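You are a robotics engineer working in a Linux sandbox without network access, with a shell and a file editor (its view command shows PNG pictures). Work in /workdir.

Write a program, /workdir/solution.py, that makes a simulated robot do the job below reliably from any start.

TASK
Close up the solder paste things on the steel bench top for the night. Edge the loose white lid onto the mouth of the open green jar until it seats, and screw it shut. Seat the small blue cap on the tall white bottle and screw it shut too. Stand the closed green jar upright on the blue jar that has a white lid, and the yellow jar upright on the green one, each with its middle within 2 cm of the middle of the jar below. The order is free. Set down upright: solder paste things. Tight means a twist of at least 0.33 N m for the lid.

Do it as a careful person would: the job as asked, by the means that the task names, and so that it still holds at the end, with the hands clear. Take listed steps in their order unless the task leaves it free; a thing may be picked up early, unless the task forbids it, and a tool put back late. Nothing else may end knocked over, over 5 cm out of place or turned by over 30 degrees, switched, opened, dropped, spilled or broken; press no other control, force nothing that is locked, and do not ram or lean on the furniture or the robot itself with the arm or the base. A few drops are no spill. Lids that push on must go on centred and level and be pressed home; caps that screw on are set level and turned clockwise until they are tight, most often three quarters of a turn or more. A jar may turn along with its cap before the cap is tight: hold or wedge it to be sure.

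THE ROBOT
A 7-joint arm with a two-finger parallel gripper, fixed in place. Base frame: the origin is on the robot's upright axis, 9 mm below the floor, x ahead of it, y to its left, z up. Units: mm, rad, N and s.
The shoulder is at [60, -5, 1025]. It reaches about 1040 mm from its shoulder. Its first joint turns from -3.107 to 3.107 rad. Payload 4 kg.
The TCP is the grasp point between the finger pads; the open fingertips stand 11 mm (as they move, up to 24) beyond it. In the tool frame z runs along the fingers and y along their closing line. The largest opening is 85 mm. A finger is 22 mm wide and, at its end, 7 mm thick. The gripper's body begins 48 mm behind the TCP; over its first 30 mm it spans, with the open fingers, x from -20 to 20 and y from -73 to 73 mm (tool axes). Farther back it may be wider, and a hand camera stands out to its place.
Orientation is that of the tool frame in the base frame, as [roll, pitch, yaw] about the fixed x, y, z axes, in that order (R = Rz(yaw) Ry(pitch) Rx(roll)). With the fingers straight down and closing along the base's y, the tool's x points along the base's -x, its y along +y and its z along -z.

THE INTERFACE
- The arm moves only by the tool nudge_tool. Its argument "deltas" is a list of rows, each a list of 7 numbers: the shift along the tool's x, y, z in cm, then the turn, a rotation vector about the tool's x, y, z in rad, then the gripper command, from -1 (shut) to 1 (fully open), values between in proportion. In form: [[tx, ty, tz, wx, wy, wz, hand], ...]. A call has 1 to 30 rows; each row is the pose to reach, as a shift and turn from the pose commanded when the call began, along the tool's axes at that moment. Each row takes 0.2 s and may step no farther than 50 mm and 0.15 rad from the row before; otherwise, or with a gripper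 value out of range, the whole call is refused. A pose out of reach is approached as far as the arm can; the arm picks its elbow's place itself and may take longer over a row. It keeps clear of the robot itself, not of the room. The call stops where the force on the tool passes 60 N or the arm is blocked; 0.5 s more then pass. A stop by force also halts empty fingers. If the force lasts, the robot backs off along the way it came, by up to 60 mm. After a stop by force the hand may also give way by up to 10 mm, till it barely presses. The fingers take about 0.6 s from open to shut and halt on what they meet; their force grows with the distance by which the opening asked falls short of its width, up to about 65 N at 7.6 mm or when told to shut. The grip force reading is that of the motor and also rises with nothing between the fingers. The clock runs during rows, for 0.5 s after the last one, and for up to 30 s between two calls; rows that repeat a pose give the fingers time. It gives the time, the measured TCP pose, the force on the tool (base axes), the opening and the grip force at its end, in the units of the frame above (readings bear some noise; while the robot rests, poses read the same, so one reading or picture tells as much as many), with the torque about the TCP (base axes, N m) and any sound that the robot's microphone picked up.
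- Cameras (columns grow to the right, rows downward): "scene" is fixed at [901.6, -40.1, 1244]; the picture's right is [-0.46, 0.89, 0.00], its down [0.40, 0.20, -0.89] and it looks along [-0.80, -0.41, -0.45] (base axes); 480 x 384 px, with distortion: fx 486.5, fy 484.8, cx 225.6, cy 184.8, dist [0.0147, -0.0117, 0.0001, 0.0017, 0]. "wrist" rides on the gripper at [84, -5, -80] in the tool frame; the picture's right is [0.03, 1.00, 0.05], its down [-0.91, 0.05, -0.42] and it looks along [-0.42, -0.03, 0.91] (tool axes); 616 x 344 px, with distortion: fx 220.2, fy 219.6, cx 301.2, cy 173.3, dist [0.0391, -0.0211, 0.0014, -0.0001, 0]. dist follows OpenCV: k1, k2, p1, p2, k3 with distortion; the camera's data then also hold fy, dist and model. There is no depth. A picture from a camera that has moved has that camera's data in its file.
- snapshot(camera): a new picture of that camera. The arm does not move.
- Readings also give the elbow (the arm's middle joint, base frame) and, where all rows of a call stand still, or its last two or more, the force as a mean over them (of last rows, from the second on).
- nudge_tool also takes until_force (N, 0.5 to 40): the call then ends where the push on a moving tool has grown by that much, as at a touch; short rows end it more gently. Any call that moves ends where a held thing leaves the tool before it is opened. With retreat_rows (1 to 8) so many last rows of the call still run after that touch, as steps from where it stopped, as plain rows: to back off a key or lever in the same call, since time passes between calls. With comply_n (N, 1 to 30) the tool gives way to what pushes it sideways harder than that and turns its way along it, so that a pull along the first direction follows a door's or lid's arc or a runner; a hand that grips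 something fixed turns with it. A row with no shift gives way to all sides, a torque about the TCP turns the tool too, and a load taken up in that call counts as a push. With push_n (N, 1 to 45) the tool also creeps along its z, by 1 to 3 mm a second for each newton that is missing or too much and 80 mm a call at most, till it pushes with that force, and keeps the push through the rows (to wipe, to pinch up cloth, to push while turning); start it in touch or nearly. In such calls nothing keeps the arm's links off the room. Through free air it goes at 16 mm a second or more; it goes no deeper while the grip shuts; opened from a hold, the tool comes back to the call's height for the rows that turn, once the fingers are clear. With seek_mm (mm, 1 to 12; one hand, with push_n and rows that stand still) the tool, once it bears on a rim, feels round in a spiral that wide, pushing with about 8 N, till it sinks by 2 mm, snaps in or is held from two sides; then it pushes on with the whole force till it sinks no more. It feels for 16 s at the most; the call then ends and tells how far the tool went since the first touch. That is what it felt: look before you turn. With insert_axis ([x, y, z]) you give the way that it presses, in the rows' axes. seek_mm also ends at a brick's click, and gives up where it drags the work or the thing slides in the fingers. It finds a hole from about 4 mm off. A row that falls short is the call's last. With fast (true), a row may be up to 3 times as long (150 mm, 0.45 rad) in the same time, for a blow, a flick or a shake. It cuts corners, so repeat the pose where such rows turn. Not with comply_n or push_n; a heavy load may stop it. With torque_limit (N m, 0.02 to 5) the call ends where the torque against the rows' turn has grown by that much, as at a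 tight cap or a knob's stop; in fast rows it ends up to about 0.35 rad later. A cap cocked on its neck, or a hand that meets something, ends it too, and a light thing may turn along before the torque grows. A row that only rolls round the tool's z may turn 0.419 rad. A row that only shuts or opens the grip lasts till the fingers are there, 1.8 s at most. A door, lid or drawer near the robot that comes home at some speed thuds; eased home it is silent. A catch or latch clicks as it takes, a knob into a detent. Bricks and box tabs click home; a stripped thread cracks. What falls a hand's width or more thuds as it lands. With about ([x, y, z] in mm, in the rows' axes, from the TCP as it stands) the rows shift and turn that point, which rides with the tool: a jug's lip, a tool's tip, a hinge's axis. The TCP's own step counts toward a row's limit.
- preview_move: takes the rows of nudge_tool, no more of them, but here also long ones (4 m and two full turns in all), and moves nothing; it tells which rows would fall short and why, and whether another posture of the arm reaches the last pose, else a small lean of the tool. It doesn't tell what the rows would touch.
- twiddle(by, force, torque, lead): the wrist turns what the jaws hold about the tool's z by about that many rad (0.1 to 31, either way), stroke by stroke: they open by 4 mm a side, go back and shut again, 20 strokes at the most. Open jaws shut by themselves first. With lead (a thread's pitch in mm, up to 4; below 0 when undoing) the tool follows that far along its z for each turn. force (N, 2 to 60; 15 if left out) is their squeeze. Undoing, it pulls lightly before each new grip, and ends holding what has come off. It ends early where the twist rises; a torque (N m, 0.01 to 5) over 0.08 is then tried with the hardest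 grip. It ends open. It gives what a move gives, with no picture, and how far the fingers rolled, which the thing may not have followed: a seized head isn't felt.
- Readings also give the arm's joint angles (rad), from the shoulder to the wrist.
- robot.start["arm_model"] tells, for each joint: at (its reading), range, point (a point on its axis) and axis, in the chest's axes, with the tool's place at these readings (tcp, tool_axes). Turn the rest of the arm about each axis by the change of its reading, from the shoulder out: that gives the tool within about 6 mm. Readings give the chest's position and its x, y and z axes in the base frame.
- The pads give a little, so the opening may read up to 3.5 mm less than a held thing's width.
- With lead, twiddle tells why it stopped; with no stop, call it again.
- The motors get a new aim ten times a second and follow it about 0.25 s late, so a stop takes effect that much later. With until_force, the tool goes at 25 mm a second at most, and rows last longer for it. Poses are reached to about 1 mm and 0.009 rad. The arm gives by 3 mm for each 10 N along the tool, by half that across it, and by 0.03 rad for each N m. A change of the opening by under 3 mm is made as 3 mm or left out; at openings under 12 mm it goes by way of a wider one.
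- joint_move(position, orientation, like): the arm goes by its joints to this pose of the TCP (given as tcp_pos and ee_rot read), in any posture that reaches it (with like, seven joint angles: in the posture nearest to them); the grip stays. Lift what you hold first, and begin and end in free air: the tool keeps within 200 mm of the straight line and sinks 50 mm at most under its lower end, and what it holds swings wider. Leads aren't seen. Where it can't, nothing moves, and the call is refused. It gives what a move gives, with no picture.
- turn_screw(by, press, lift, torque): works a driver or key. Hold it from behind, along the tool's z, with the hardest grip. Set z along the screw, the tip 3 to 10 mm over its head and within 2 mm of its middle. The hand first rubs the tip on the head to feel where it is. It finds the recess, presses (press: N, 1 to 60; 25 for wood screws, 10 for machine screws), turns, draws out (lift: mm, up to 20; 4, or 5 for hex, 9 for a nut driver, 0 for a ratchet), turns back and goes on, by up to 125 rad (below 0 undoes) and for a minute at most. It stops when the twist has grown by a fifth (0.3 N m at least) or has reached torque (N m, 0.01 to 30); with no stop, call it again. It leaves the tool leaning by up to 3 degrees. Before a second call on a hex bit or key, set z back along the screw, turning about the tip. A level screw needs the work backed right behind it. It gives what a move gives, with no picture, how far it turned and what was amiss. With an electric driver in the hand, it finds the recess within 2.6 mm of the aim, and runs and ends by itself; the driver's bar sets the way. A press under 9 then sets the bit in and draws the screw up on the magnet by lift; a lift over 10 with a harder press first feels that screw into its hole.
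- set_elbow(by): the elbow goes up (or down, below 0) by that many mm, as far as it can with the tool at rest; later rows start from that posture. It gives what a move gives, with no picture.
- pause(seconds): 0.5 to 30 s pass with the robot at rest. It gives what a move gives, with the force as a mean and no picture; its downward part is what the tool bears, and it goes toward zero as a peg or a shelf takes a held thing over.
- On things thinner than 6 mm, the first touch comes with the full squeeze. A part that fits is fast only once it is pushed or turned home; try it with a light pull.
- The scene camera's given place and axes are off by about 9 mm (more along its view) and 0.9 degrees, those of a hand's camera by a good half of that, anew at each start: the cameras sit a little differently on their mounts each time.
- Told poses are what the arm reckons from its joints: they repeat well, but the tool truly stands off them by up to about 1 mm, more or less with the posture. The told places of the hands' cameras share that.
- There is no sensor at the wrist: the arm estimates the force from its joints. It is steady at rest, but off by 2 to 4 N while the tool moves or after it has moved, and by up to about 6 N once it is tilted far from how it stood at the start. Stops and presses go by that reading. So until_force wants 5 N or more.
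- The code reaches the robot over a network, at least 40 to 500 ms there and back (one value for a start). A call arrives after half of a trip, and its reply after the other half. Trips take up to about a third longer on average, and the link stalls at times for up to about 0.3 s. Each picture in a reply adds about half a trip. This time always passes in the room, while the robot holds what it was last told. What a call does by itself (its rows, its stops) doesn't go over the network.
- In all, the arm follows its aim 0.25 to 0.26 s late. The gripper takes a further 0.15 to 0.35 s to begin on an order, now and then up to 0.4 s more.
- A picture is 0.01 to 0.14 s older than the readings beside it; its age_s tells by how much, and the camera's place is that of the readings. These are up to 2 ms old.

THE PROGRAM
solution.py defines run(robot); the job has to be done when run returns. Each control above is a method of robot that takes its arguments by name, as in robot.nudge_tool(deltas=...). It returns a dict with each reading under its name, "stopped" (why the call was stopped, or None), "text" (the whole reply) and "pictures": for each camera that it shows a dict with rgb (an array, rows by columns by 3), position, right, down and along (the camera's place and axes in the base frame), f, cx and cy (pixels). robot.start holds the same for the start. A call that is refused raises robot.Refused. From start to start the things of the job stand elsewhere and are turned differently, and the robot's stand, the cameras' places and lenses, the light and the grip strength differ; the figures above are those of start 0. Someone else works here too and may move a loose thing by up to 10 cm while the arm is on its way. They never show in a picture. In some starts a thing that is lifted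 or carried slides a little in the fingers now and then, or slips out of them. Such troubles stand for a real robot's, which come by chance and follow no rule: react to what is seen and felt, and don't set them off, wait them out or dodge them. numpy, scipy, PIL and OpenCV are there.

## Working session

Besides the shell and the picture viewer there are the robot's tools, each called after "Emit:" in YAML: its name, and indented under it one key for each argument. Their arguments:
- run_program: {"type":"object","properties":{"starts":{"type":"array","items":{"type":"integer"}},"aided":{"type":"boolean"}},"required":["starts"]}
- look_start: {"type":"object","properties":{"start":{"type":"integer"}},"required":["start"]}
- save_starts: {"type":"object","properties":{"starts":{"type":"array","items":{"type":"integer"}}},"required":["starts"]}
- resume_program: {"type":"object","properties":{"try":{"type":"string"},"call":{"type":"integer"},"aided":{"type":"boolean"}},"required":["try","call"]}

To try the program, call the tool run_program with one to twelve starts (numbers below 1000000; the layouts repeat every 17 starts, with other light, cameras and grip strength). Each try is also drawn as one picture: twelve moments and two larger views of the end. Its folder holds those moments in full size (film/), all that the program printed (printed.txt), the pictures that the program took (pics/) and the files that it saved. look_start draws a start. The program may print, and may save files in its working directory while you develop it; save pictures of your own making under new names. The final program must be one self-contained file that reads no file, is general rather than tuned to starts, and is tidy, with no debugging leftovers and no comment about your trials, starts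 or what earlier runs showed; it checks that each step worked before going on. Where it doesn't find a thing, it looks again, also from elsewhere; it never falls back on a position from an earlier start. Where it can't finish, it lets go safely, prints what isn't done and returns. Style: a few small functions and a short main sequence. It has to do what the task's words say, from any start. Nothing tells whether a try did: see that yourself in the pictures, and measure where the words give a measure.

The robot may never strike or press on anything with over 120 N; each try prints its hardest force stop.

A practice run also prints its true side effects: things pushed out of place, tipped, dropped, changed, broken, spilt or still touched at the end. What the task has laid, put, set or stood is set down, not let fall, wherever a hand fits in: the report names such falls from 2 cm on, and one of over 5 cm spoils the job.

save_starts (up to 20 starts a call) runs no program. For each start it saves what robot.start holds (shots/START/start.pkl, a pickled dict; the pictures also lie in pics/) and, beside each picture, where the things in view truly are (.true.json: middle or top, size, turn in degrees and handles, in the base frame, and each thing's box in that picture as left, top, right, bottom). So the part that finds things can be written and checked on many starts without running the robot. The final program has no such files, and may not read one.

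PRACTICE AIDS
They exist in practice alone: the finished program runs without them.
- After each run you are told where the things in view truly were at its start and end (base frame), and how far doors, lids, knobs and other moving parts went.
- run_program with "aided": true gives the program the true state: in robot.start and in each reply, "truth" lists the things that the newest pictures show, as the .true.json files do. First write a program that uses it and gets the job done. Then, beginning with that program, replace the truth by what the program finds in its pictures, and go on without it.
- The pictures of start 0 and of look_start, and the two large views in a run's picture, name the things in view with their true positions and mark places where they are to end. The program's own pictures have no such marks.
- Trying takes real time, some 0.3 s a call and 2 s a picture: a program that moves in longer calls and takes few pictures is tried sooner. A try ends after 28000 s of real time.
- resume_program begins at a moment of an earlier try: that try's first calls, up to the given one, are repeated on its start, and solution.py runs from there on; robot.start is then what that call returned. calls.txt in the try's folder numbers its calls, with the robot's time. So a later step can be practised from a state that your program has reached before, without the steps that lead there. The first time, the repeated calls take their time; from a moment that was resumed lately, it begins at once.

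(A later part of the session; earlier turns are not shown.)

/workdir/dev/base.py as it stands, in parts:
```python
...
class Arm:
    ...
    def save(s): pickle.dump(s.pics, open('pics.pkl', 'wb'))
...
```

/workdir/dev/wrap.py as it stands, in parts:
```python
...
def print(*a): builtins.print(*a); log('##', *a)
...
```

Emit:
run_program:
  starts: [173,174,175,176,177]

```text
start 173: the program ran to its end; ended at 676 s after 384 calls; force stops 0; side effects: none; picture: runs/039_start173/film.png
truly, at the start (base frame, mm): solder paste jar middle [549.0, -444.0, 854.0], turned -145.0 degrees; alcohol bottle middle [234.0, -374.0, 921.0], turned 39.0 degrees; solder paste jar middle [559.0, -156.0, 854.0], turned -161.0 degrees; solder paste jar middle [646.0, -58.0, 854.0], turned 61.0 degrees; lid middle [355.0, -315.0, 828.0], turned 0.0 degrees
truly, at the end (base frame, mm): solder paste jar middle [560.0, -156.0, 932.0], turned 56.0 degrees; alcohol bottle middle [233.0, -375.0, 921.0], turned 10.0 degrees; solder paste jar middle [560.0, -157.0, 854.0], turned 178.0 degrees; solder paste jar middle [561.0, -156.0, 1009.0], turned -22.0 degrees; lid middle [561.0, -156.0, 1042.0], turned -22.0 degrees; lid middle [560.0, -156.0, 965.0], turned 114.0 degrees; lid middle [560.0, -157.0, 887.0], turned 178.0 degrees; paste mixer start button middle [729.0, -238.0, 871.0], slid to -0.0 (shut 0.0, open 4.0); paste mixer lid middle [904.0, -260.0, 1032.0], turned to -0.0 degrees (shut 0.0, open 85.0); paste mixer time dial middle [795.0, -158.0, 864.0], turned to 0.0 degrees (shut 0.0, open 180.0); paste mixer power switch middle [865.0, -83.0, 864.0], turned to 0.0 degrees (shut 0.0, open 90.0)
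truly, parts that move: viscometer spindle turns from 0 (shut) to 360 (open) degrees: 0 at the start, 0 to 0 on the way, 0 at the end; viscometer power switch turns from 0 (shut) to 90 (open) degrees: 0 at the start, 0 to 0 on the way, 0 at the end; viscometer head slides from 0 (shut) to 58 (open) mm: 0 at the start, 0 to 0 on the way, 0 at the end; paste mixer start button slides from 0 (shut) to 4 (open) mm: -0 at the start, -0 to -0 on the way, -0 at the end; paste mixer time dial turns from 0 (shut) to 180 (open) degrees: 0 at the start, 0 to 0 on the way, 0 at the end; paste mixer lid turns from 0 (shut) to 85 (open) degrees: -0 at the start, -0 to -0 on the way, -0 at the end; spatulas drawer slides from 0 (shut) to 374 (open) mm: 0 at the start, 0 to 0 on the way, 0 at the end; paste mixer power switch turns from 0 (shut) to 90 (open) degrees: 0 at the start, 0 to 0 on the way, 0 at the end
Trouble: the cap is not in the fingers.
The cap is screwed on with about 0.63 N m.
The lid is screwed on with about 0.45 N m.
The green jar stands on the blue jar, 1 mm off its middle.
The lid is tightened to about 0.45 N m.
The yellow jar stands on the green jar, 1 mm off its middle.

start 174: the program ran to its end; ended at 688 s after 411 calls; force stops 0; side effects: none; picture: runs/039_start174/film.png
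truly, at the start (base frame, mm): solder paste jar middle [344.0, -590.0, 767.0], turned -136.0 degrees; alcohol bottle middle [144.0, -668.0, 828.0], turned 40.0 degrees; solder paste jar middle [390.0, -484.0, 767.0], turned 150.0 degrees; solder paste jar middle [504.0, -516.0, 767.0], turned -9.0 degrees; viscometer spindle middle [-23.0, -741.0, 963.0], turned to 0.0 degrees (shut 0.0, open 360.0); viscometer head middle [-29.0, -786.0, 1051.0], slid to 0.0 (shut 0.0, open 52.0); lid middle [150.0, -414.0, 744.0], turned -53.0 degrees; viscometer power switch middle [-14.0, -654.0, 777.0], turned to 0.0 degrees (shut 0.0, open 90.0)
truly, at the end (base frame, mm): solder paste jar middle [394.0, -488.0, 837.0], turned 150.0 degrees; alcohol bottle middle [145.0, -673.0, 828.0], turned -88.0 degrees; solder paste jar middle [393.0, -487.0, 767.0], turned 129.0 degrees; solder paste jar middle [394.0, -489.0, 907.0], turned -80.0 degrees; lid middle [394.0, -489.0, 937.0], turned -80.0 degrees; lid middle [394.0, -488.0, 867.0], turned -17.0 degrees; lid middle [393.0, -487.0, 797.0], turned 129.0 degrees; paste mixer power switch middle [470.0, -655.0, 777.0], turned to 0.0 degrees (shut 0.0, open 90.0); paste mixer lid middle [365.0, -780.0, 928.0], turned to -0.0 degrees (shut 0.0, open 85.0); paste mixer time dial middle [378.0, -646.0, 777.0], turned to -0.0 degrees (shut 0.0, open 180.0); paste mixer start button middle [285.0, -643.0, 782.0], slid to -0.0 (shut 0.0, open 4.0); lid middle [145.0, -673.0, 914.0], turned -163.0 degrees
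truly, parts that move: viscometer spindle turns from 0 (shut) to 360 (open) degrees: 0 at the start, 0 to 0 on the way, 0 at the end; viscometer head slides from 0 (shut) to 52 (open) mm: 0 at the start, 0 to 0 on the way, 0 at the end; viscometer power switch turns from 0 (shut) to 90 (open) degrees: 0 at the start, 0 to 0 on the way, 0 at the end; paste mixer start button slides from 0 (shut) to 4 (open) mm: -0 at the start, -0 to -0 on the way, -0 at the end; paste mixer lid turns from 0 (shut) to 85 (open) degrees: -0 at the start, -0 to -0 on the way, -0 at the end; paste mixer time dial turns from 0 (shut) to 180 (open) degrees: -0 at the start, -0 to -0 on the way, -0 at the end; paste mixer power switch turns from 0 (shut) to 90 (open) degrees: 0 at the start, 0 to 0 on the way, 0 at the end; spatulas drawer slides from 0 (shut) to 337 (open) mm: 0 at the start, 0 to 0 on the way, 0 at the end
The cap is screwed on with about 0.46 N m.
The lid is screwed on with about 0.46 N m.
The green jar stands on the blue jar, 1 mm off its middle.
The lid is tightened to about 0.46 N m.
The yellow jar stands on the green jar, 1 mm off its middle.

start 175: the program ran to its end; ended at 684 s after 385 calls; force stops 0; side effects: none; picture: runs/039_start175/film.png
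truly, at the start (base frame, mm): solder paste jar middle [283.0, -563.0, 805.0], turned -114.0 degrees; alcohol bottle middle [-16.0, -560.0, 867.0], turned 2.0 degrees; solder paste jar middle [315.0, -457.0, 805.0], turned 159.0 degrees; solder paste jar middle [436.0, -436.0, 805.0], turned 10.0 degrees; lid middle [436.0, -436.0, 835.0], turned 10.0 degrees; lid middle [315.0, -457.0, 835.0], turned 159.0 degrees
truly, at the end (base frame, mm): solder paste jar middle [315.0, -458.0, 877.0], turned -150.0 degrees; alcohol bottle middle [-18.0, -563.0, 867.0], turned -45.0 degrees; solder paste jar middle [315.0, -457.0, 805.0], turned 159.0 degrees; solder paste jar middle [317.0, -460.0, 949.0], turned -87.0 degrees; lid middle [317.0, -460.0, 980.0], turned -87.0 degrees; paste mixer start button middle [403.0, -619.0, 820.0], slid to -0.0 (shut 0.0, open 4.0); paste mixer lid middle [508.0, -744.0, 971.0], turned to -0.0 degrees (shut 0.0, open 85.0); paste mixer time dial middle [498.0, -605.0, 814.0], turned to 0.0 degrees (shut 0.0, open 180.0); paste mixer power switch middle [593.0, -599.0, 814.0], turned to 0.0 degrees (shut 0.0, open 90.0); lid middle [-18.0, -563.0, 957.0], turned 110.0 degrees; viscometer power switch middle [100.0, -682.0, 814.0], turned to 0.0 degrees (shut 0.0, open 90.0)
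truly, parts that move: paste mixer start button slides from 0 (shut) to 4 (open) mm: -0 at the start, -0 to -0 on the way, -0 at the end; paste mixer time dial turns from 0 (shut) to 180 (open) degrees: 0 at the start, 0 to 0 on the way, 0 at the end; paste mixer lid turns from 0 (shut) to 85 (open) degrees: -0 at the start, -0 to -0 on the way, -0 at the end; viscometer head slides from 0 (shut) to 54 (open) mm: 0 at the start, 0 to 0 on the way, 0 at the end; viscometer power switch turns from 0 (shut) to 90 (open) degrees: 0 at the start, 0 to 0 on the way, 0 at the end; viscometer spindle turns from 0 (shut) to 360 (open) degrees: 0 at the start, 0 to 0 on the way, 0 at the end; spatulas drawer slides from 0 (shut) to 348 (open) mm: 0 at the start, 0 to 0 on the way, 0 at the end; paste mixer power switch turns from 0 (shut) to 90 (open) degrees: 0 at the start, 0 to 0 on the way, 0 at the end
The cap is screwed on with about 0.56 N m.
Trouble: the open jar is not standing where it was.
The lid is screwed on with about 0.59 N m.
The green jar stands on the blue jar, 1 mm off its middle.
The yellow jar stands on the green jar, 2 mm off its middle.

start 176: the program ran to its end; ended at 904 s after 490 calls; force stops 0; side effects: none; picture: runs/039_start176/film.png
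truly, at the start (base frame, mm): solder paste jar middle [371.0, -526.0, 905.0], turned 74.0 degrees; alcohol bottle middle [26.0, -441.0, 975.0], turned 114.0 degrees; solder paste jar middle [429.0, -331.0, 905.0], turned -178.0 degrees; solder paste jar middle [574.0, -332.0, 905.0], turned 8.0 degrees; lid middle [429.0, -331.0, 939.0], turned -178.0 degrees; lid middle [135.0, -326.0, 878.0], turned 38.0 degrees; lid middle [574.0, -332.0, 939.0], turned 8.0 degrees; lid middle [195.0, -474.0, 874.0], turned -8.0 degrees
truly, at the end (base frame, mm): solder paste jar middle [430.0, -332.0, 986.0], turned 35.0 degrees; alcohol bottle middle [26.0, -437.0, 975.0], turned 90.0 degrees; solder paste jar middle [429.0, -331.0, 905.0], turned -178.0 degrees; solder paste jar middle [430.0, -331.0, 1068.0], turned 116.0 degrees; lid middle [430.0, -331.0, 1102.0], turned 116.0 degrees; lid middle [430.0, -332.0, 1021.0], turned 174.0 degrees; lid middle [429.0, -331.0, 939.0], turned -178.0 degrees; paste mixer start button middle [406.0, -605.0, 922.0], slid to -0.0 (shut 0.0, open 4.0); paste mixer time dial middle [513.0, -588.0, 916.0], turned to -0.0 degrees (shut 0.0, open 180.0); paste mixer lid middle [527.0, -744.0, 1092.0], turned to -0.0 degrees (shut 0.0, open 85.0); paste mixer power switch middle [620.0, -577.0, 916.0], turned to 0.0 degrees (shut 0.0, open 90.0); lid middle [26.0, -437.0, 1076.0], turned 173.0 degrees
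truly, parts that move: viscometer spindle turns from 0 (shut) to 360 (open) degrees: 0 at the start, 0 to 0 on the way, 0 at the end; viscometer power switch turns from 0 (shut) to 90 (open) degrees: 0 at the start, 0 to 0 on the way, 0 at the end; viscometer head slides from 0 (shut) to 60 (open) mm: 0 at the start, 0 to 0 on the way, 0 at the end; paste mixer start button slides from 0 (shut) to 4 (open) mm: -0 at the start, -0 to -0 on the way, -0 at the end; paste mixer time dial turns from 0 (shut) to 180 (open) degrees: -0 at the start, -0 to -0 on the way, -0 at the end; paste mixer lid turns from 0 (shut) to 85 (open) degrees: -0 at the start, -0 to -0 on the way, -0 at the end; paste mixer power switch turns from 0 (shut) to 90 (open) degrees: 0 at the start, 0 to 0 on the way, 0 at the end; spatulas drawer slides from 0 (shut) to 392 (open) mm: 0 at the start, 0 to 0 on the way, 0 at the end
The cap is screwed on with about 0.62 N m.
The lid is screwed on with about 0.56 N m.
The green jar stands on the blue jar, 1 mm off its middle.
Trouble: the yellow jar is not in the fingers.
Trouble: the yellow jar is not in the fingers.
Trouble: the yellow jar is not standing where it was.
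Trouble: the yellow jar is not in the fingers.
Trouble: the yellow jar is not in the fingers.
The yellow jar stands on the green jar, 0 mm off its middle.

start 177: the program ran to its end; ended at 764 s after 418 calls; force stops 0; side effects: none; picture: runs/039_start177/film.png
truly, at the start (base frame, mm): solder paste jar middle [533.0, -407.0, 821.0], turned 123.0 degrees; alcohol bottle middle [338.0, -497.0, 885.0], turned 7.0 degrees; solder paste jar middle [533.0, -213.0, 821.0], turned -166.0 degrees; solder paste jar middle [622.0, -139.0, 821.0], turned 26.0 degrees; lid middle [304.0, -347.0, 797.0], turned 42.0 degrees; lid middle [423.0, -417.0, 794.0], turned 31.0 degrees; lid middle [533.0, -213.0, 853.0], turned -166.0 degrees
truly, at the end (base frame, mm): solder paste jar middle [536.0, -215.0, 895.0], turned 36.0 degrees; alcohol bottle middle [337.0, -498.0, 885.0], turned -38.0 degrees; solder paste jar middle [534.0, -213.0, 821.0], turned -167.0 degrees; solder paste jar middle [536.0, -215.0, 969.0], turned -71.0 degrees; lid middle [536.0, -215.0, 1000.0], turned -71.0 degrees; lid middle [536.0, -215.0, 926.0], turned 176.0 degrees; lid middle [534.0, -213.0, 853.0], turned -167.0 degrees; paste mixer start button middle [705.0, -284.0, 837.0], slid to -0.0 (shut 0.0, open 4.0); paste mixer lid middle [868.0, -319.0, 991.0], turned to -0.0 degrees (shut 0.0, open 85.0); paste mixer time dial middle [773.0, -214.0, 831.0], turned to -0.0 degrees (shut 0.0, open 180.0); paste mixer power switch middle [846.0, -148.0, 831.0], turned to 0.0 degrees (shut 0.0, open 90.0)
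truly, parts that move: viscometer spindle turns from 0 (shut) to 360 (open) degrees: 0 at the start, 0 to 0 on the way, 0 at the end; viscometer head slides from 0 (shut) to 55 (open) mm: 0 at the start, 0 to 0 on the way, 0 at the end; viscometer power switch turns from 0 (shut) to 90 (open) degrees: 0 at the start, 0 to 0 on the way, 0 at the end; paste mixer start button slides from 0 (shut) to 4 (open) mm: -0 at the start, -0 to -0 on the way, -0 at the end; paste mixer time dial turns from 0 (shut) to 180 (open) degrees: -0 at the start, -0 to -0 on the way, -0 at the end; paste mixer lid turns from 0 (shut) to 85 (open) degrees: -0 at the start, -0 to -0 on the way, -0 at the end; spatulas drawer slides from 0 (shut) to 354 (open) mm: 0 at the start, 0 to 0 on the way, 0 at the end; paste mixer power switch turns from 0 (shut) to 90 (open) degrees: 0 at the start, 0 to 0 on the way, 0 at the end
The cap is screwed on with about 0.56 N m.
Trouble: the open jar is not standing under the hand.
The lid is screwed on with about 0.46 N m.
The green jar stands on the blue jar, 1 mm off its middle.
The lid is tightened to about 0.46 N m.
The yellow jar stands on the green jar, 0 mm off its middle.
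```

```bash
cd /workdir && python3 -c "
import glob
from PIL import Image, ImageDraw
ims=[]
for s in range(161,173):
    f=sorted(glob.glob(f'runs/038_start{s}/film/*.png'))[-1]
    im=Image.open(f).convert('RGB'); im.thumbnail((480,400)); ImageDraw.Draw(im).text((5,20),str(s),fill=(255,0,0)); ims.append(im)
w,h=ims[0].size
M=Image.new('RGB',(4*w,3*h))
for i,im in enumerate(ims): M.paste(im,((i%4)*w,(i//4)*h))
M.save('dev/ends_038.png'); print(M.size)
"
```

```text
(1920, 900)
```

```bash
cd /workdir && cmp runs/039_start177/solution.py solution.py && echo same && python3 -c "
import glob
from PIL import Image, ImageDraw
ims=[]
for s in range(173,178):
    f=sorted(glob.glob(f'runs/039_start{s}/film/*.png'))[-1]
    im=Image.open(f).convert('RGB'); im.thumbnail((640,500)); ImageDraw.Draw(im).text((5,20),str(s),fill=(255,0,0)); ims.append(im)
w,h=ims[0].size
M=Image.new('RGB',(3*w,2*h))
for i,im in enumerate(ims): M.paste(im,((i%3)*w,(i//3)*h))
M.save('dev/ends_039.png'); print(M.size)
"; for s in runs/038_start* runs/039_start*; do echo "== $s"; cat $s/printed.txt; done
```

```text
same
(1920, 800)
== runs/038_start161
The cap is screwed on with about 0.49 N m.
Trouble: the open jar is not standing under the hand.
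The lid is screwed on with about 0.52 N m.
The green jar stands on the blue jar, 0 mm off its middle.
The lid is tightened to about 0.52 N m.
The yellow jar stands on the green jar, 1 mm off its middle.
== runs/038_start162
The cap is screwed on with about 0.67 N m.
The lid is screwed on with about 0.44 N m.
The green jar stands on the blue jar, 1 mm off its middle.
The lid is tightened to about 0.51 N m.
The yellow jar stands on the green jar, 2 mm off its middle.
== runs/038_start163
The cap is screwed on with about 0.56 N m.
The lid is screwed on with about 0.45 N m.
Trouble: the green jar is not in the fingers.
The green jar stands on the blue jar, 2 mm off its middle.
The lid is tightened to about 0.45 N m.
The yellow jar stands on the green jar, 1 mm off its middle.
== runs/038_start164
The cap is screwed on with about 0.55 N m.
The lid is screwed on with about 0.56 N m.
The green jar stands on the blue jar, 1 mm off its middle.
The yellow jar stands on the green jar, 1 mm off its middle.
== runs/038_start165
The cap is screwed on with about 0.55 N m.
Trouble: the open jar is not standing where it was.
The lid is screwed on with about 0.61 N m.
The green jar stands on the blue jar, 1 mm off its middle.
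The yellow jar stands on the green jar, 0 mm off its middle.
== runs/038_start166
The cap is screwed on with about 0.68 N m.
The lid is screwed on with about 0.60 N m.
The green jar stands on the blue jar, 0 mm off its middle.
The yellow jar stands on the green jar, 0 mm off its middle.
== runs/038_start167
The cap is screwed on with about 0.45 N m.
The lid is screwed on with about 0.58 N m.
Trouble: the green jar is not in the fingers.
Trouble: the green jar is not standing where it was.
The green jar stands on the blue jar, 1 mm off its middle.
The yellow jar stands on the green jar, 1 mm off its middle.
== runs/038_start168
The cap is screwed on with about 0.56 N m.
The lid is screwed on with about 0.44 N m.
The green jar stands on the blue jar, 0 mm off its middle.
The lid is tightened to about 0.44 N m.
The yellow jar stands on the green jar, 1 mm off its middle.
== runs/038_start169
The cap is screwed on with about 0.58 N m.
The lid is screwed on with about 0.66 N m.
The green jar stands on the blue jar, 0 mm off its middle.
The yellow jar stands on the green jar, 1 mm off its middle.
== runs/038_start170
The cap is screwed on with about 0.58 N m.
The lid is screwed on with about 0.53 N m.
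The green jar stands on the blue jar, 0 mm off its middle.
The lid is tightened to about 0.53 N m.
The yellow jar stands on the green jar, 1 mm off its middle.
== runs/038_start171
The cap is screwed on with about 0.59 N m.
The lid is screwed on with about 0.41 N m.
The green jar stands on the blue jar, 0 mm off its middle.
The lid is tightened to about 0.41 N m.
The yellow jar stands on the green jar, 1 mm off its middle.
== runs/038_start172
The cap is screwed on with about 0.56 N m.
The lid is screwed on with about 0.44 N m.
The green jar stands on the blue jar, 0 mm off its middle.
The lid is tightened to about 0.44 N m.
The yellow jar stands on the green jar, 0 mm off its middle.
== runs/039_start173
Trouble: the cap is not in the fingers.
The cap is screwed on with about 0.63 N m.
The lid is screwed on with about 0.45 N m.
The green jar stands on the blue jar, 1 mm off its middle.
The lid is tightened to about 0.45 N m.
The yellow jar stands on the green jar, 1 mm off its middle.
== runs/039_start174
The cap is screwed on with about 0.46 N m.
The lid is screwed on with about 0.46 N m.
The green jar stands on the blue jar, 1 mm off its middle.
The lid is tightened to about 0.46 N m.
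The yellow jar stands on the green jar, 1 mm off its middle.
== runs/039_start175
The cap is screwed on with about 0.56 N m.
Trouble: the open jar is not standing where it was.
The lid is screwed on with about 0.59 N m.
The green jar stands on the blue jar, 1 mm off its middle.
The yellow jar stands on the green jar, 2 mm off its middle.
== runs/039_start176
The cap is screwed on with about 0.62 N m.
The lid is screwed on with about 0.56 N m.
The green jar stands on the blue jar, 1 mm off its middle.
Trouble: the yellow jar is not in the fingers.
Trouble: the yellow jar is not in the fingers.
Trouble: the yellow jar is not standing where it was.
Trouble: the yellow jar is not in the fingers.
Trouble: the yellow jar is not in the fingers.
The yellow jar stands on the green jar, 0 mm off its middle.
== runs/039_start177
The cap is screwed on with about 0.56 N m.
Trouble: the open jar is not standing under the hand.
The lid is screwed on with about 0.46 N m.
The green jar stands on the blue jar, 1 mm off its middle.
The lid is tightened to about 0.46 N m.
The yellow jar stands on the green jar, 0 mm off its middle.
```

View /workdir/dev/ends_038.png

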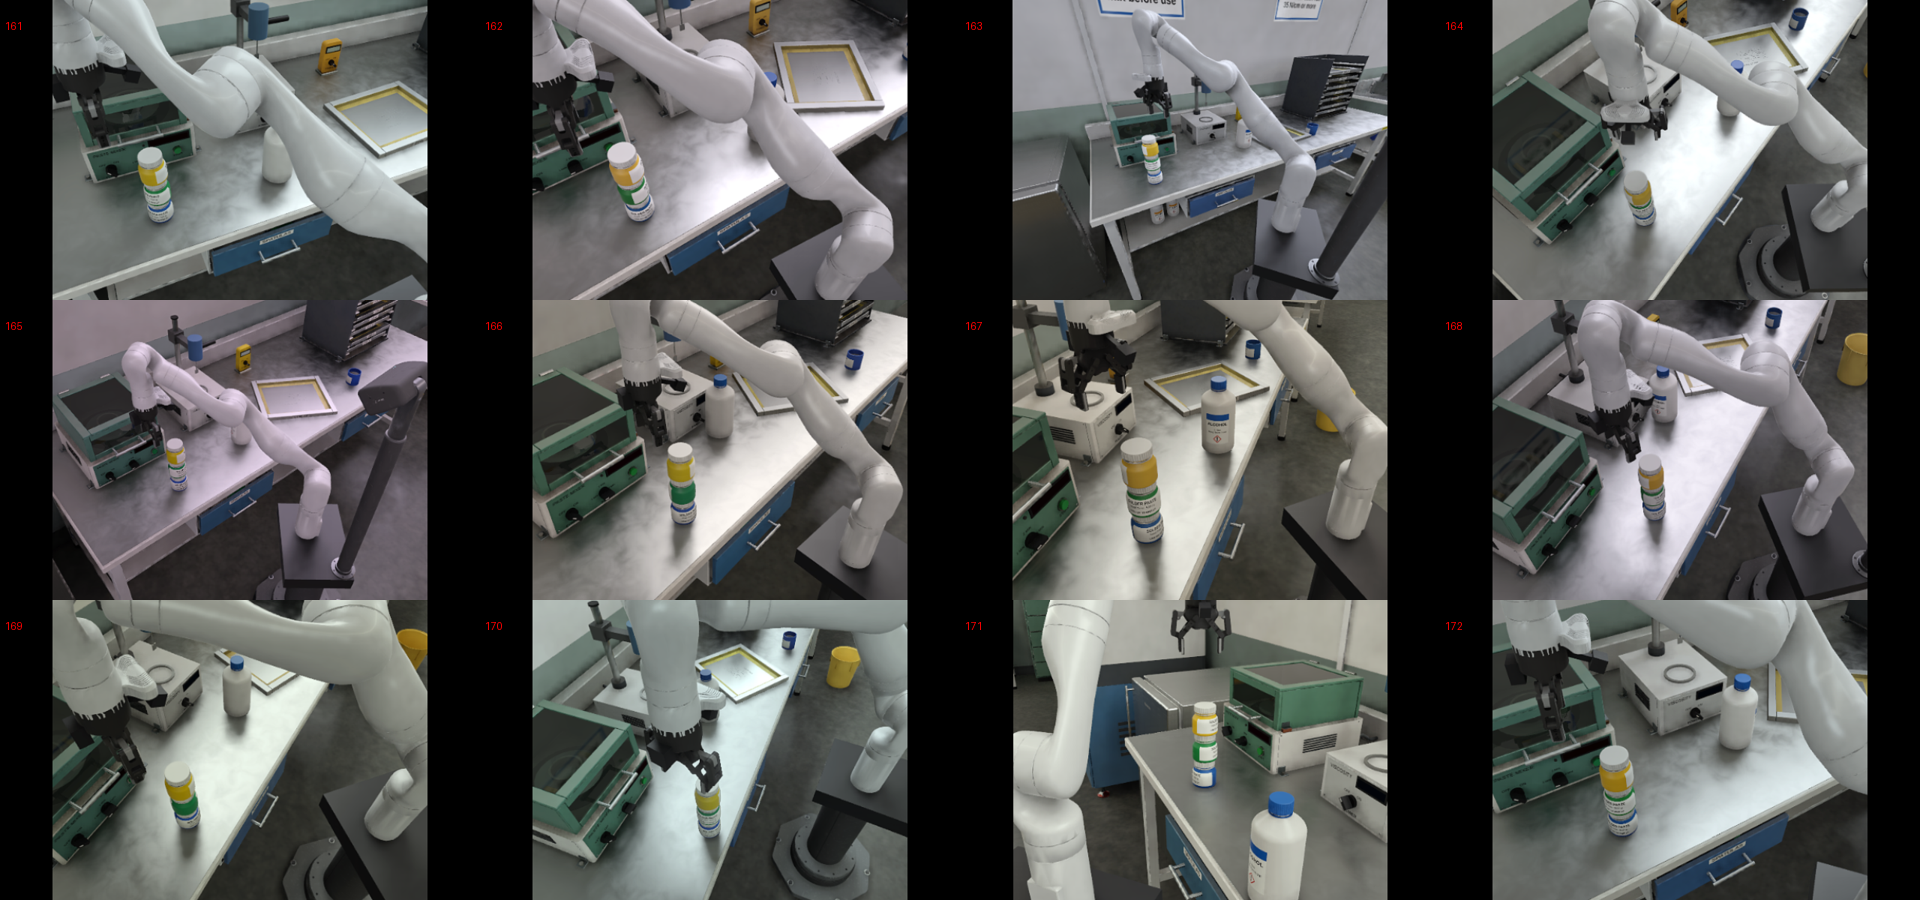

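View /workdir/runs/039_start176/film.png

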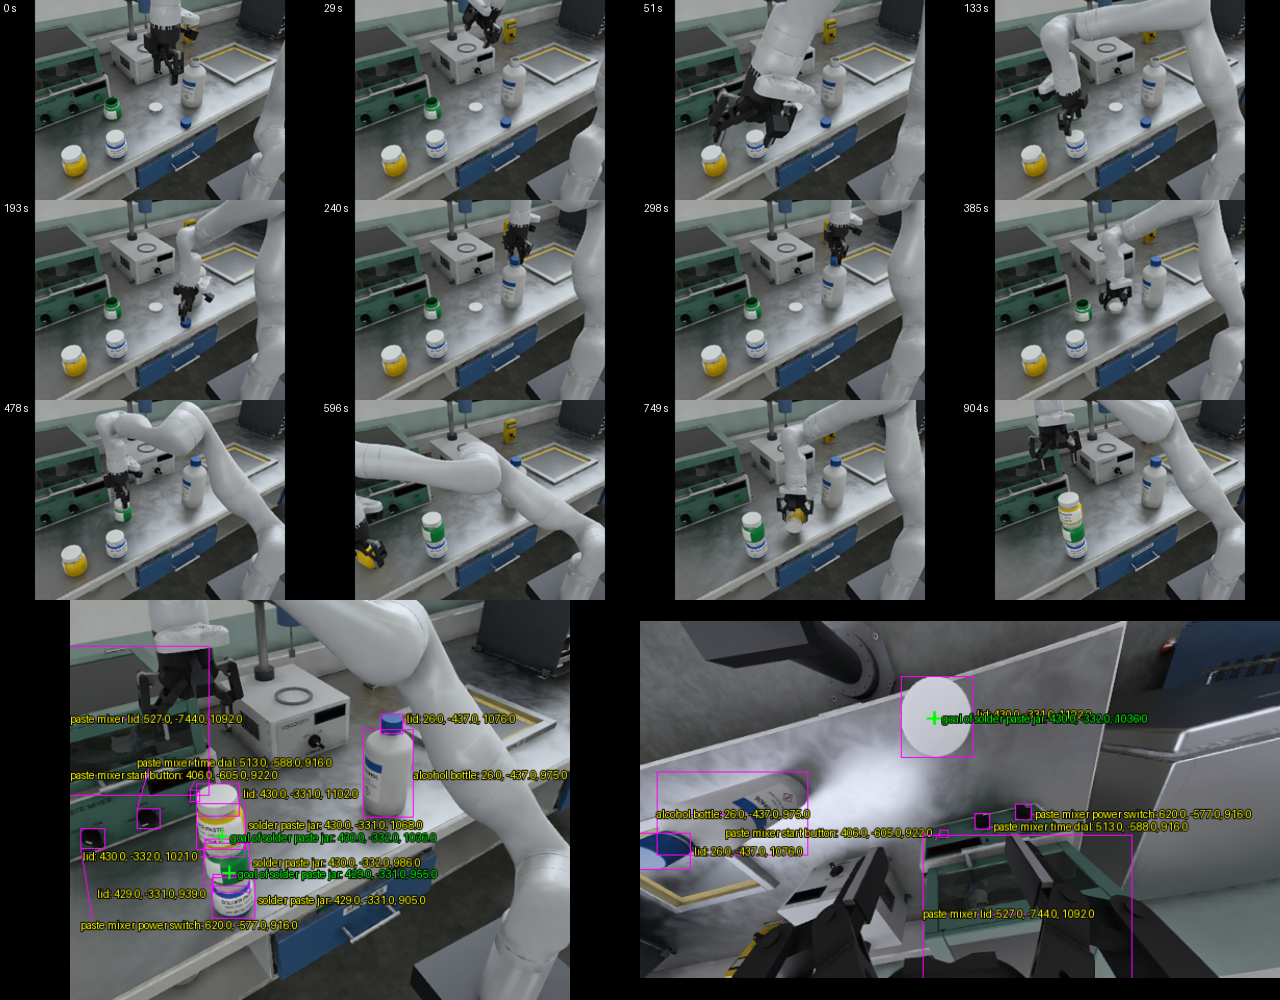

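View /workdir/dev/ends_039.png

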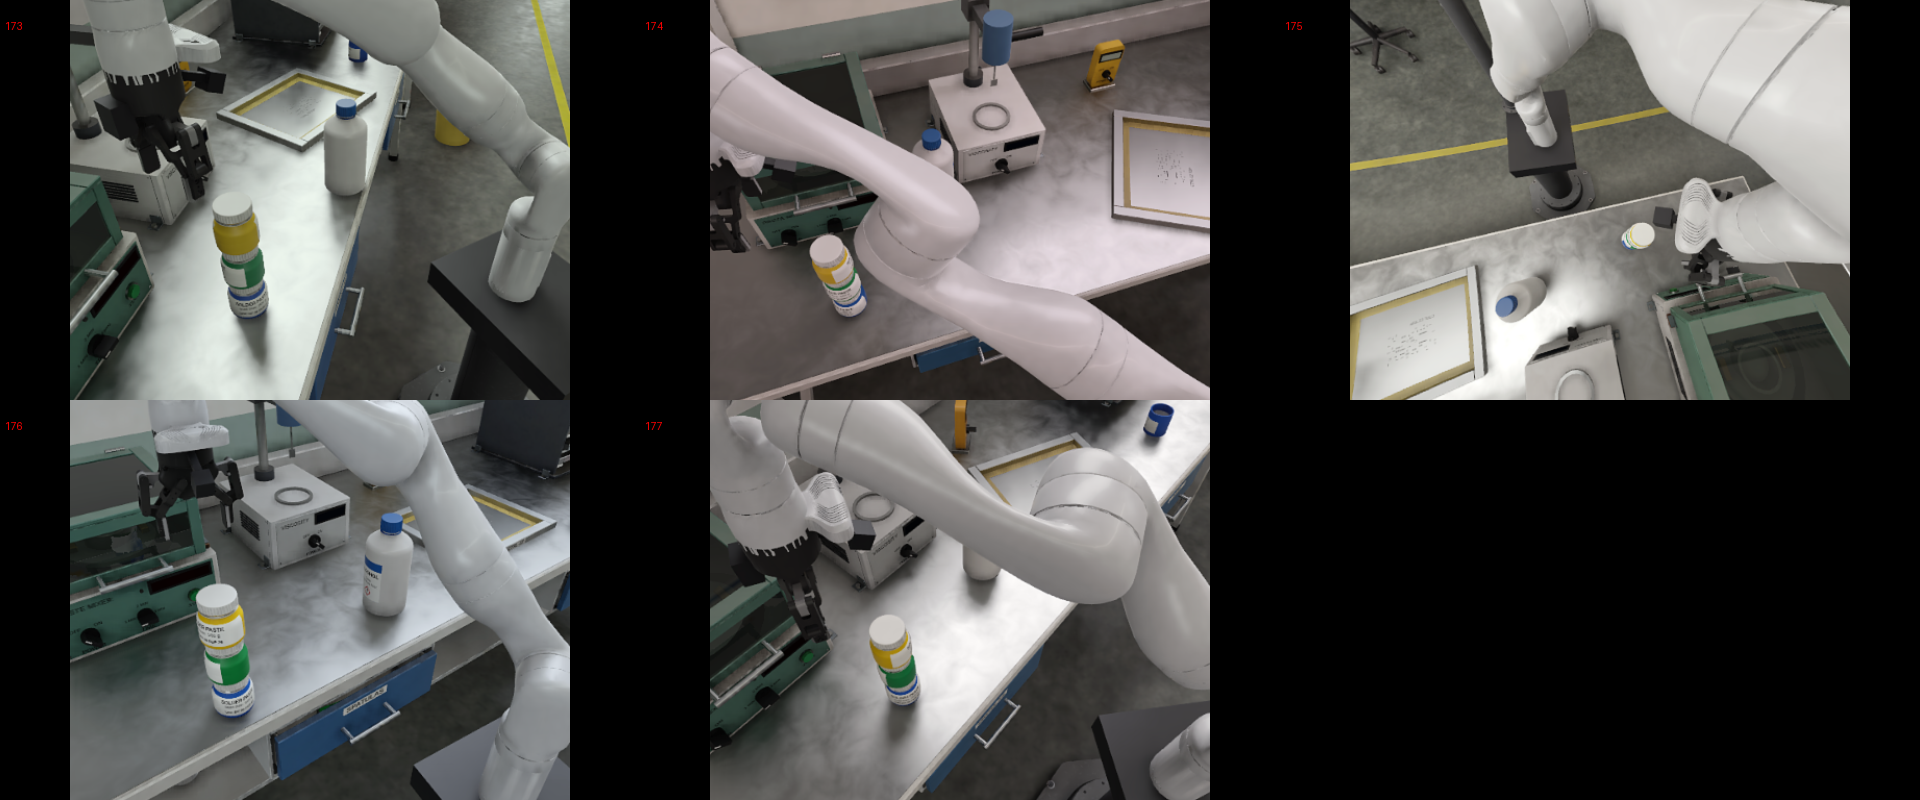

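```bash
cd /workdir && sed -n 300,490p runs/039_start176/calls.txt | cut -c1-190 | grep -v -e snapshot -e pause | head -150
```

```text
300 571.1 s nudge_tool
301 575.2 s nudge_tool
302 576.2 s nudge_tool
303 577.1 s nudge_tool
305 580.8 s nudge_tool
306 582.8 s nudge_tool
307 584.4 s nudge_tool
308 585.8 s nudge_tool
309 587.7 s nudge_tool
310 589.0 s nudge_tool
311 590.1 s nudge_tool
312 591.2 s set_elbow
313 596.4 s nudge_tool
316 599.0 s nudge_tool
317 600.8 s nudge_tool
318 601.7 s nudge_tool
319 602.7 s set_elbow
320 605.0 s nudge_tool
321 608.1 s nudge_tool
322 611.0 s joint_move
323 611.9 s nudge_tool
326 614.7 s nudge_tool
329 617.5 s nudge_tool
332 620.4 s nudge_tool
335 623.4 s nudge_tool
338 626.2 s nudge_tool
341 629.1 s nudge_tool
344 631.9 s nudge_tool
347 634.8 s nudge_tool
350 637.6 s nudge_tool
353 640.4 s nudge_tool
356 643.4 s nudge_tool
359 646.3 s nudge_tool
362 649.2 s nudge_tool
365 652.0 s nudge_tool
368 655.0 s nudge_tool
371 657.9 s nudge_tool
374 660.9 s nudge_tool
377 663.9 s nudge_tool
380 682.6 s nudge_tool
381 707.6 s nudge_tool
382 713.9 s nudge_tool
383 720.5 s nudge_tool
384 724.4 s nudge_tool
385 725.3 s nudge_tool
386 726.2 s nudge_tool
387 727.1 s nudge_tool
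388 728.6 s nudge_tool
389 730.4 s nudge_tool
390 734.0 s nudge_tool
391 740.3 s nudge_tool
392 749.5 s nudge_tool
393 750.4 s nudge_tool
394 752.5 s nudge_tool
395 753.8 s nudge_tool
396 755.1 s nudge_tool
397 756.0 s nudge_tool
398 757.0 s set_elbow
399 757.9 s nudge_tool
400 758.8 s nudge_tool
401 761.3 s nudge_tool
402 763.2 s nudge_tool
403 767.1 s nudge_tool
404 768.0 s nudge_tool
405 769.5 s nudge_tool
406 770.6 s nudge_tool
407 773.9 s nudge_tool
408 774.8 s nudge_tool
409 775.7 s nudge_tool
410 777.8 s nudge_tool
411 779.5 s nudge_tool
412 781.0 s nudge_tool
413 781.9 s nudge_tool
414 783.5 s set_elbow
415 786.4 s nudge_tool
418 789.0 s nudge_tool
419 793.4 s nudge_tool
420 794.4 s nudge_tool
422 796.4 s nudge_tool
425 799.1 s nudge_tool
426 803.2 s nudge_tool
428 806.9 s nudge_tool
429 809.0 s nudge_tool
430 809.9 s nudge_tool
431 811.2 s nudge_tool
432 812.6 s nudge_tool
433 813.5 s nudge_tool
434 814.5 s set_elbow
435 818.6 s nudge_tool
438 821.2 s nudge_tool
439 825.4 s nudge_tool
441 827.4 s nudge_tool
444 830.1 s nudge_tool
445 834.2 s nudge_tool
446 835.1 s nudge_tool
448 838.8 s nudge_tool
449 840.8 s nudge_tool
450 841.7 s nudge_tool
451 843.2 s nudge_tool
452 844.3 s nudge_tool
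453 845.8 s nudge_tool
454 846.7 s nudge_tool
455 847.7 s set_elbow
456 854.0 s nudge_tool
459 856.7 s nudge_tool
462 859.4 s nudge_tool
463 863.5 s nudge_tool
465 865.5 s nudge_tool
468 868.2 s nudge_tool
469 872.3 s nudge_tool
471 876.0 s nudge_tool
472 878.0 s nudge_tool
473 879.1 s nudge_tool
474 880.4 s nudge_tool
475 882.9 s nudge_tool
476 884.6 s nudge_tool
479 890.5 s nudge_tool
480 891.4 s nudge_tool
481 892.3 s nudge_tool
482 894.6 s nudge_tool
483 895.7 s nudge_tool
484 897.0 s nudge_tool
485 897.9 s nudge_tool
486 898.9 s set_elbow
487 900.8 s nudge_tool
490 903.7 s nudge_tool
```

```bash
cd /workdir && cmp solution.py dev/sol_v8.py && sed -n 280,300p runs/039_start176/calls.txt && cat > solution.py <<'EOF'
def run(robot):
    r = robot.start
    print({k: r.get(k) for k in ('time_s', 'tcp_pos', 'ee_rot', 'force', 'grip_width', 'grasp_force', 'stopped')})
    print(r.get('text', '')[:600])
    s = robot.snapshot(camera='wrist')
    for t in s.get('truth', []) or []:
        print(str(t)[:260])
    robot.snapshot(camera='scene')
EOF
```

```text
280 542.4 s nudge_tool
281 542.6 s snapshot
282 546.1 s nudge_tool
283 548.1 s nudge_tool
284 549.4 s nudge_tool
285 550.7 s nudge_tool
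286 552.1 s nudge_tool
287 553.0 s nudge_tool
288 554.0 s set_elbow
289 558.0 s nudge_tool
290 559.2 s pause
291 559.5 s snapshot
292 560.7 s nudge_tool
293 564.8 s nudge_tool
294 565.7 s nudge_tool
295 566.6 s nudge_tool
296 566.8 s snapshot
297 568.4 s nudge_tool
298 569.6 s pause
299 569.8 s snapshot
300 571.1 s nudge_tool
```

Emit:
resume_program:
  try: "039_start176"
  call: 430
  aided: true

```text
start 176: the program ran to its end; ended at 811 s after 2 calls; force stops 0; side effects: the hand isn't clear of old paste; picture: runs/040_start176/film.png
truly, at the start (base frame, mm): solder paste jar middle [371.0, -526.0, 905.0], turned 74.0 degrees; alcohol bottle middle [26.0, -441.0, 975.0], turned 114.0 degrees; solder paste jar middle [429.0, -331.0, 905.0], turned -178.0 degrees; solder paste jar middle [574.0, -332.0, 905.0], turned 8.0 degrees; lid middle [429.0, -331.0, 939.0], turned -178.0 degrees; lid middle [135.0, -326.0, 878.0], turned 38.0 degrees; lid middle [574.0, -332.0, 939.0], turned 8.0 degrees; lid middle [195.0, -474.0, 874.0], turned -8.0 degrees
truly, at the end (base frame, mm): solder paste jar middle [430.0, -332.0, 986.0], turned 35.0 degrees; alcohol bottle middle [26.0, -437.0, 975.0], turned 90.0 degrees; solder paste jar middle [429.0, -331.0, 905.0], turned -178.0 degrees; solder paste jar middle [264.0, -353.0, 905.0], turned 97.0 degrees; lid middle [264.0, -353.0, 939.0], turned 97.0 degrees; lid middle [429.0, -331.0, 939.0], turned -178.0 degrees; lid middle [430.0, -332.0, 1021.0], turned 174.0 degrees; lid middle [26.0, -437.0, 1076.0], turned 173.0 degrees; paste mixer start button middle [406.0, -605.0, 922.0], slid to -0.0 (shut 0.0, open 4.0); paste spatula middle [119.0, -367.0, 664.0], turned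 -4.0 degrees; spatulas drawer middle [178.0, -492.0, 686.0], slid to 0.0 (shut 0.0, open 392.0); paste mixer time dial middle [513.0, -588.0, 916.0], turned to -0.0 degrees (shut 0.0, open 180.0); viscometer power switch middle [66.0, -684.0, 916.0], turned to 0.0 degrees (shut 0.0, open 90.0); paste mixer power switch middle [620.0, -577.0, 916.0], turned to 0.0 degrees (shut 0.0, open 90.0)
truly, parts that move: viscometer spindle turns from 0 (shut) to 360 (open) degrees: 0 at the start, 0 to 0 on the way, 0 at the end; viscometer power switch turns from 0 (shut) to 90 (open) degrees: 0 at the start, 0 to 0 on the way, 0 at the end; viscometer head slides from 0 (shut) to 60 (open) mm: 0 at the start, 0 to 0 on the way, 0 at the end; paste mixer start button slides from 0 (shut) to 4 (open) mm: -0 at the start, -0 to -0 on the way, -0 at the end; paste mixer time dial turns from 0 (shut) to 180 (open) degrees: -0 at the start, -0 to -0 on the way, -0 at the end; paste mixer lid turns from 0 (shut) to 85 (open) degrees: -0 at the start, -0 to -0 on the way, -0 at the end; paste mixer power switch turns from 0 (shut) to 90 (open) degrees: 0 at the start, 0 to 0 on the way, 0 at the end; spatulas drawer slides from 0 (shut) to 392 (open) mm: 0 at the start, 0 to 0 on the way, 0 at the end
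76]
elbow: [105.2, -137.1, 1419.9]
joints allow a turn about the tool's z of: [6.283, -1.396]
chest position: [0.1, 0.2, 1024.9]
chest axes: [[1.0, 0.0, 0.0], [0.0, 1.0, 0.0], [0.0, 0.0, 1.0]]
{'name': 'solder paste jar', 'centre': [430.0, -332.0, 986.0], 'size': [71.0, 71.0, 78.0], 'yaw': 35.0, 'tilt': 0, 'foot_top_z': [947.0, 1025.0]}
{'name': 'alcohol bottle', 'centre': [26.0, -437.0, 975.0], 'size': [99.0, 99.0, 218.0], 'yaw': 90.0, 'tilt': 0, 'foot_top_z': [866.0, 1084.0]}
{'name': 'solder paste jar', 'centre': [429.0, -331.0, 905.0], 'size': [71.0, 71.0, 78.0], 'yaw': -178.0, 'tilt': 0, 'foot_top_z': [866.0, 944.0]}
{'name': 'solder paste jar', 'centre': [264.0, -353.0, 905.0], 'size': [71.0, 71.0, 78.0], 'yaw': 97.0, 'tilt': 0, 'foot_top_z': [866.0, 944.0]}
{'name': 'lid', 'centre': [264.0, -353.0, 939.0], 'size': [60.0, 60.0, 16.0], 'yaw': 97.0, 'tilt': 0, 'foot_top_z': [931.0, 948.0]}
{'name': 'lid', 'centre': [429.0, -331.0, 939.0], 'size': [60.0, 60.0, 16.0], 'yaw': -178.0, 'tilt': 0, 'foot_top_z': [931.0, 947.0]}
{'name': 'lid', 'centre': [430.0, -332.0, 1021.0], 'size': [60.0, 60.0, 16.0], 'yaw': 174.0, 'tilt': 0, 'foot_top_z': [1013.0, 1029.0]}
{'name': 'lid', 'centre': [26.0, -437.0, 1076.0], 'size': [43.0, 43.0, 24.0], 'yaw': 173.0, 'tilt': 0, 'foot_top_z': [1064.0, 1088.0]}
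{'name': 'paste mixer start button', 'centre': [406.0, -605.0, 922.0], 'handles': [[405.0, -601.0, 922.0]], 'moves': 'slides', 'axis': [0.09, -1.0, 0.0], 'now': -0.0, 'shut_open': [0.0, 4.0]}
{'name': 'paste spatula', 'centre': [119.0, -367.0, 664.0], 'size': [219.0, 28.0, 17.0], 'yaw': -4.0, 'tilt': 180, 'foot_top_z': [655.0, 672.0]}
{'name': 'spatulas drawer', 'centre': [178.0, -492.0, 686.0], 'handles': [[156.0, -262.0, 700.0]], 'moves': 'slides', 'axis': [-0.09, 1.0, 0.0], 'now': 0.0, 'shut_open': [0.0, 392.0]}
{'name': 'paste mixer time dial', 'centre': [513.0, -588.0, 916.0], 'handles': [[512.0, -579.0, 916.0]], 'moves': 'turns', 'axis': [0.09, -1.0, 0.0], 'pivot': [514.0, -600.0, 916.0], 'now': -0.0, 'shut_open': [0.0, 180.0]}
{'name': 'viscometer power switch', 'centre': [66.0, -684.0, 916.0], 'handles': [[65.0, -675.0, 916.0]], 'moves': 'turns', 'axis': [0.09, -1.0, 0.0], 'pivot': [68.0, -697.0, 916.0], 'now': 0.0, 'shut_open': [0.0, 90.0]}
{'name': 'paste mixer power switch', 'centre': [620.0, -577.0, 916.0], 'handles': [[619.0, -568.0, 916.0]], 'moves': 'turns', 'axis': [0.09, -1.0, 0.0], 'pivot': [621.0, -590.0, 916.0], 'now': 0.0, 'shut_open': [0.0, 90.0]}
```

Emit:
resume_program:
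  try: "039_start176"
  call: 451
  aided: true

```text
start 176: the program ran to its end; ended at 844 s after 2 calls; force stops 0; side effects: old paste tipped; picture: runs/041_start176/film.png
truly, at the start (base frame, mm): solder paste jar middle [371.0, -526.0, 905.0], turned 74.0 degrees; alcohol bottle middle [26.0, -441.0, 975.0], turned 114.0 degrees; solder paste jar middle [429.0, -331.0, 905.0], turned -178.0 degrees; solder paste jar middle [574.0, -332.0, 905.0], turned 8.0 degrees; lid middle [429.0, -331.0, 939.0], turned -178.0 degrees; lid middle [135.0, -326.0, 878.0], turned 38.0 degrees; lid middle [574.0, -332.0, 939.0], turned 8.0 degrees; lid middle [195.0, -474.0, 874.0], turned -8.0 degrees
truly, at the end (base frame, mm): solder paste jar middle [430.0, -332.0, 986.0], turned 35.0 degrees; alcohol bottle middle [26.0, -437.0, 975.0], turned 90.0 degrees; solder paste jar middle [429.0, -331.0, 905.0], turned -178.0 degrees; solder paste jar middle [342.0, -413.0, 902.0], turned 52.0 degrees; lid middle [430.0, -332.0, 1021.0], turned 174.0 degrees; lid middle [429.0, -331.0, 939.0], turned -178.0 degrees; lid middle [369.0, -435.0, 902.0], turned 52.0 degrees; lid middle [26.0, -437.0, 1076.0], turned 173.0 degrees; paste mixer start button middle [406.0, -605.0, 922.0], slid to -0.0 (shut 0.0, open 4.0); paste mixer time dial middle [513.0, -588.0, 916.0], turned to -0.0 degrees (shut 0.0, open 180.0); spatulas drawer middle [178.0, -492.0, 686.0], slid to 0.0 (shut 0.0, open 392.0); paste spatula middle [119.0, -367.0, 664.0], turned -4.0 degrees; paste mixer power switch middle [620.0, -577.0, 916.0], turned to 0.0 degrees (shut 0.0, open 90.0)
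truly, parts that move: paste mixer start button slides from 0 (shut) to 4 (open) mm: -0 at the start, -0 to -0 on the way, -0 at the end; spatulas drawer slides from 0 (shut) to 392 (open) mm: 0 at the start, 0 to 0 on the way, 0 at the end; paste mixer time dial turns from 0 (shut) to 180 (open) degrees: -0 at the start, -0 to -0 on the way, -0 at the end; paste mixer power switch turns from 0 (shut) to 90 (open) degrees: 0 at the start, 0 to 0 on the way, 0 at the end; viscometer spindle turns from 0 (shut) to 360 (open) degrees: 0 at the start, 0 to 0 on the way, 0 at the end; paste mixer lid turns from 0 (shut) to 85 (open) degrees: -0 at the start, -0 to -0 on the way, -0 at the end
, 0.0]
torque: [0.29, -0.1, -0.11]
grip_width: 62.5
grasp_force: 0.1
joint angles: [-1.208, 0.25, -0.204, 1.532, 0.051, 1.367, 2.71]
elbow: [91.2, -98.1, 1432.9]
joints allow a turn about the tool's z of: [6.283, -0.349]
chest position: [0.1, 0.2, 1024.9]
chest axes: [[1.0, 0.0, 0.0], [0.0, 1.0, 0.0], [0.0, 0.0, 1.0]]
stopped in row 5: the held thing left the tool; the commanded pose is now the measured one
{'name': 'solder paste jar', 'centre': [430.0, -332.0, 986.0], 'size': [71.0, 71.0, 78.0], 'yaw': 35.0, 'tilt': 0, 'foot_top_z': [947.0, 1025.0]}
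{'name': 'alcohol bottle', 'centre': [26.0, -437.0, 975.0], 'size': [99.0, 99.0, 218.0], 'yaw': 90.0, 'tilt': 0, 'foot_top_z': [866.0, 1084.0]}
{'name': 'solder paste jar', 'centre': [429.0, -331.0, 905.0], 'size': [71.0, 71.0, 78.0], 'yaw': -178.0, 'tilt': 0, 'foot_top_z': [866.0, 944.0]}
{'name': 'solder paste jar', 'centre': [342.0, -413.0, 902.0], 'size': [71.0, 71.0, 78.0], 'yaw': 52.0, 'tilt': 90, 'foot_top_z': [851.0, 952.0]}
{'name': 'lid', 'centre': [430.0, -332.0, 1021.0], 'size': [60.0, 60.0, 16.0], 'yaw': 174.0, 'tilt': 0, 'foot_top_z': [1013.0, 1029.0]}
{'name': 'lid', 'centre': [429.0, -331.0, 939.0], 'size': [60.0, 60.0, 16.0], 'yaw': -178.0, 'tilt': 0, 'foot_top_z': [931.0, 947.0]}
{'name': 'lid', 'centre': [369.0, -435.0, 902.0], 'size': [60.0, 60.0, 16.0], 'yaw': 52.0, 'tilt': 90, 'foot_top_z': [859.0, 944.0]}
{'name': 'lid', 'centre': [26.0, -437.0, 1076.0], 'size': [43.0, 43.0, 24.0], 'yaw': 173.0, 'tilt': 0, 'foot_top_z': [1064.0, 1088.0]}
{'name': 'paste mixer start button', 'centre': [406.0, -605.0, 922.0], 'handles': [[405.0, -601.0, 922.0]], 'moves': 'slides', 'axis': [0.09, -1.0, 0.0], 'now': -0.0, 'shut_open': [0.0, 4.0]}
{'name': 'paste mixer time dial', 'centre': [513.0, -588.0, 916.0], 'handles': [[512.0, -579.0, 916.0]], 'moves': 'turns', 'axis': [0.09, -1.0, 0.0], 'pivot': [514.0, -600.0, 916.0], 'now': -0.0, 'shut_open': [0.0, 180.0]}
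{'name': 'spatulas drawer', 'centre': [178.0, -492.0, 686.0], 'handles': [[156.0, -262.0, 700.0]], 'moves': 'slides', 'axis': [-0.09, 1.0, 0.0], 'now': 0.0, 'shut_open': [0.0, 392.0]}
{'name': 'paste spatula', 'centre': [119.0, -367.0, 664.0], 'size': [219.0, 28.0, 17.0], 'yaw': -4.0, 'tilt': 180, 'foot_top_z': [655.0, 672.0]}
{'name': 'paste mixer power switch', 'centre': [620.0, -577.0, 916.0], 'handles': [[619.0, -568.0, 916.0]], 'moves': 'turns', 'axis': [0.09, -1.0, 0.0], 'pivot': [621.0, -590.0, 916.0], 'now': 0.0, 'shut_open': [0.0, 90.0]}
```

```bash
cd /workdir && cp solution.py dev/probe176.py && cp dev/sol_v8.py solution.py && cmp solution.py runs/039_start177/solution.py && echo restored
```

```text
restored
```

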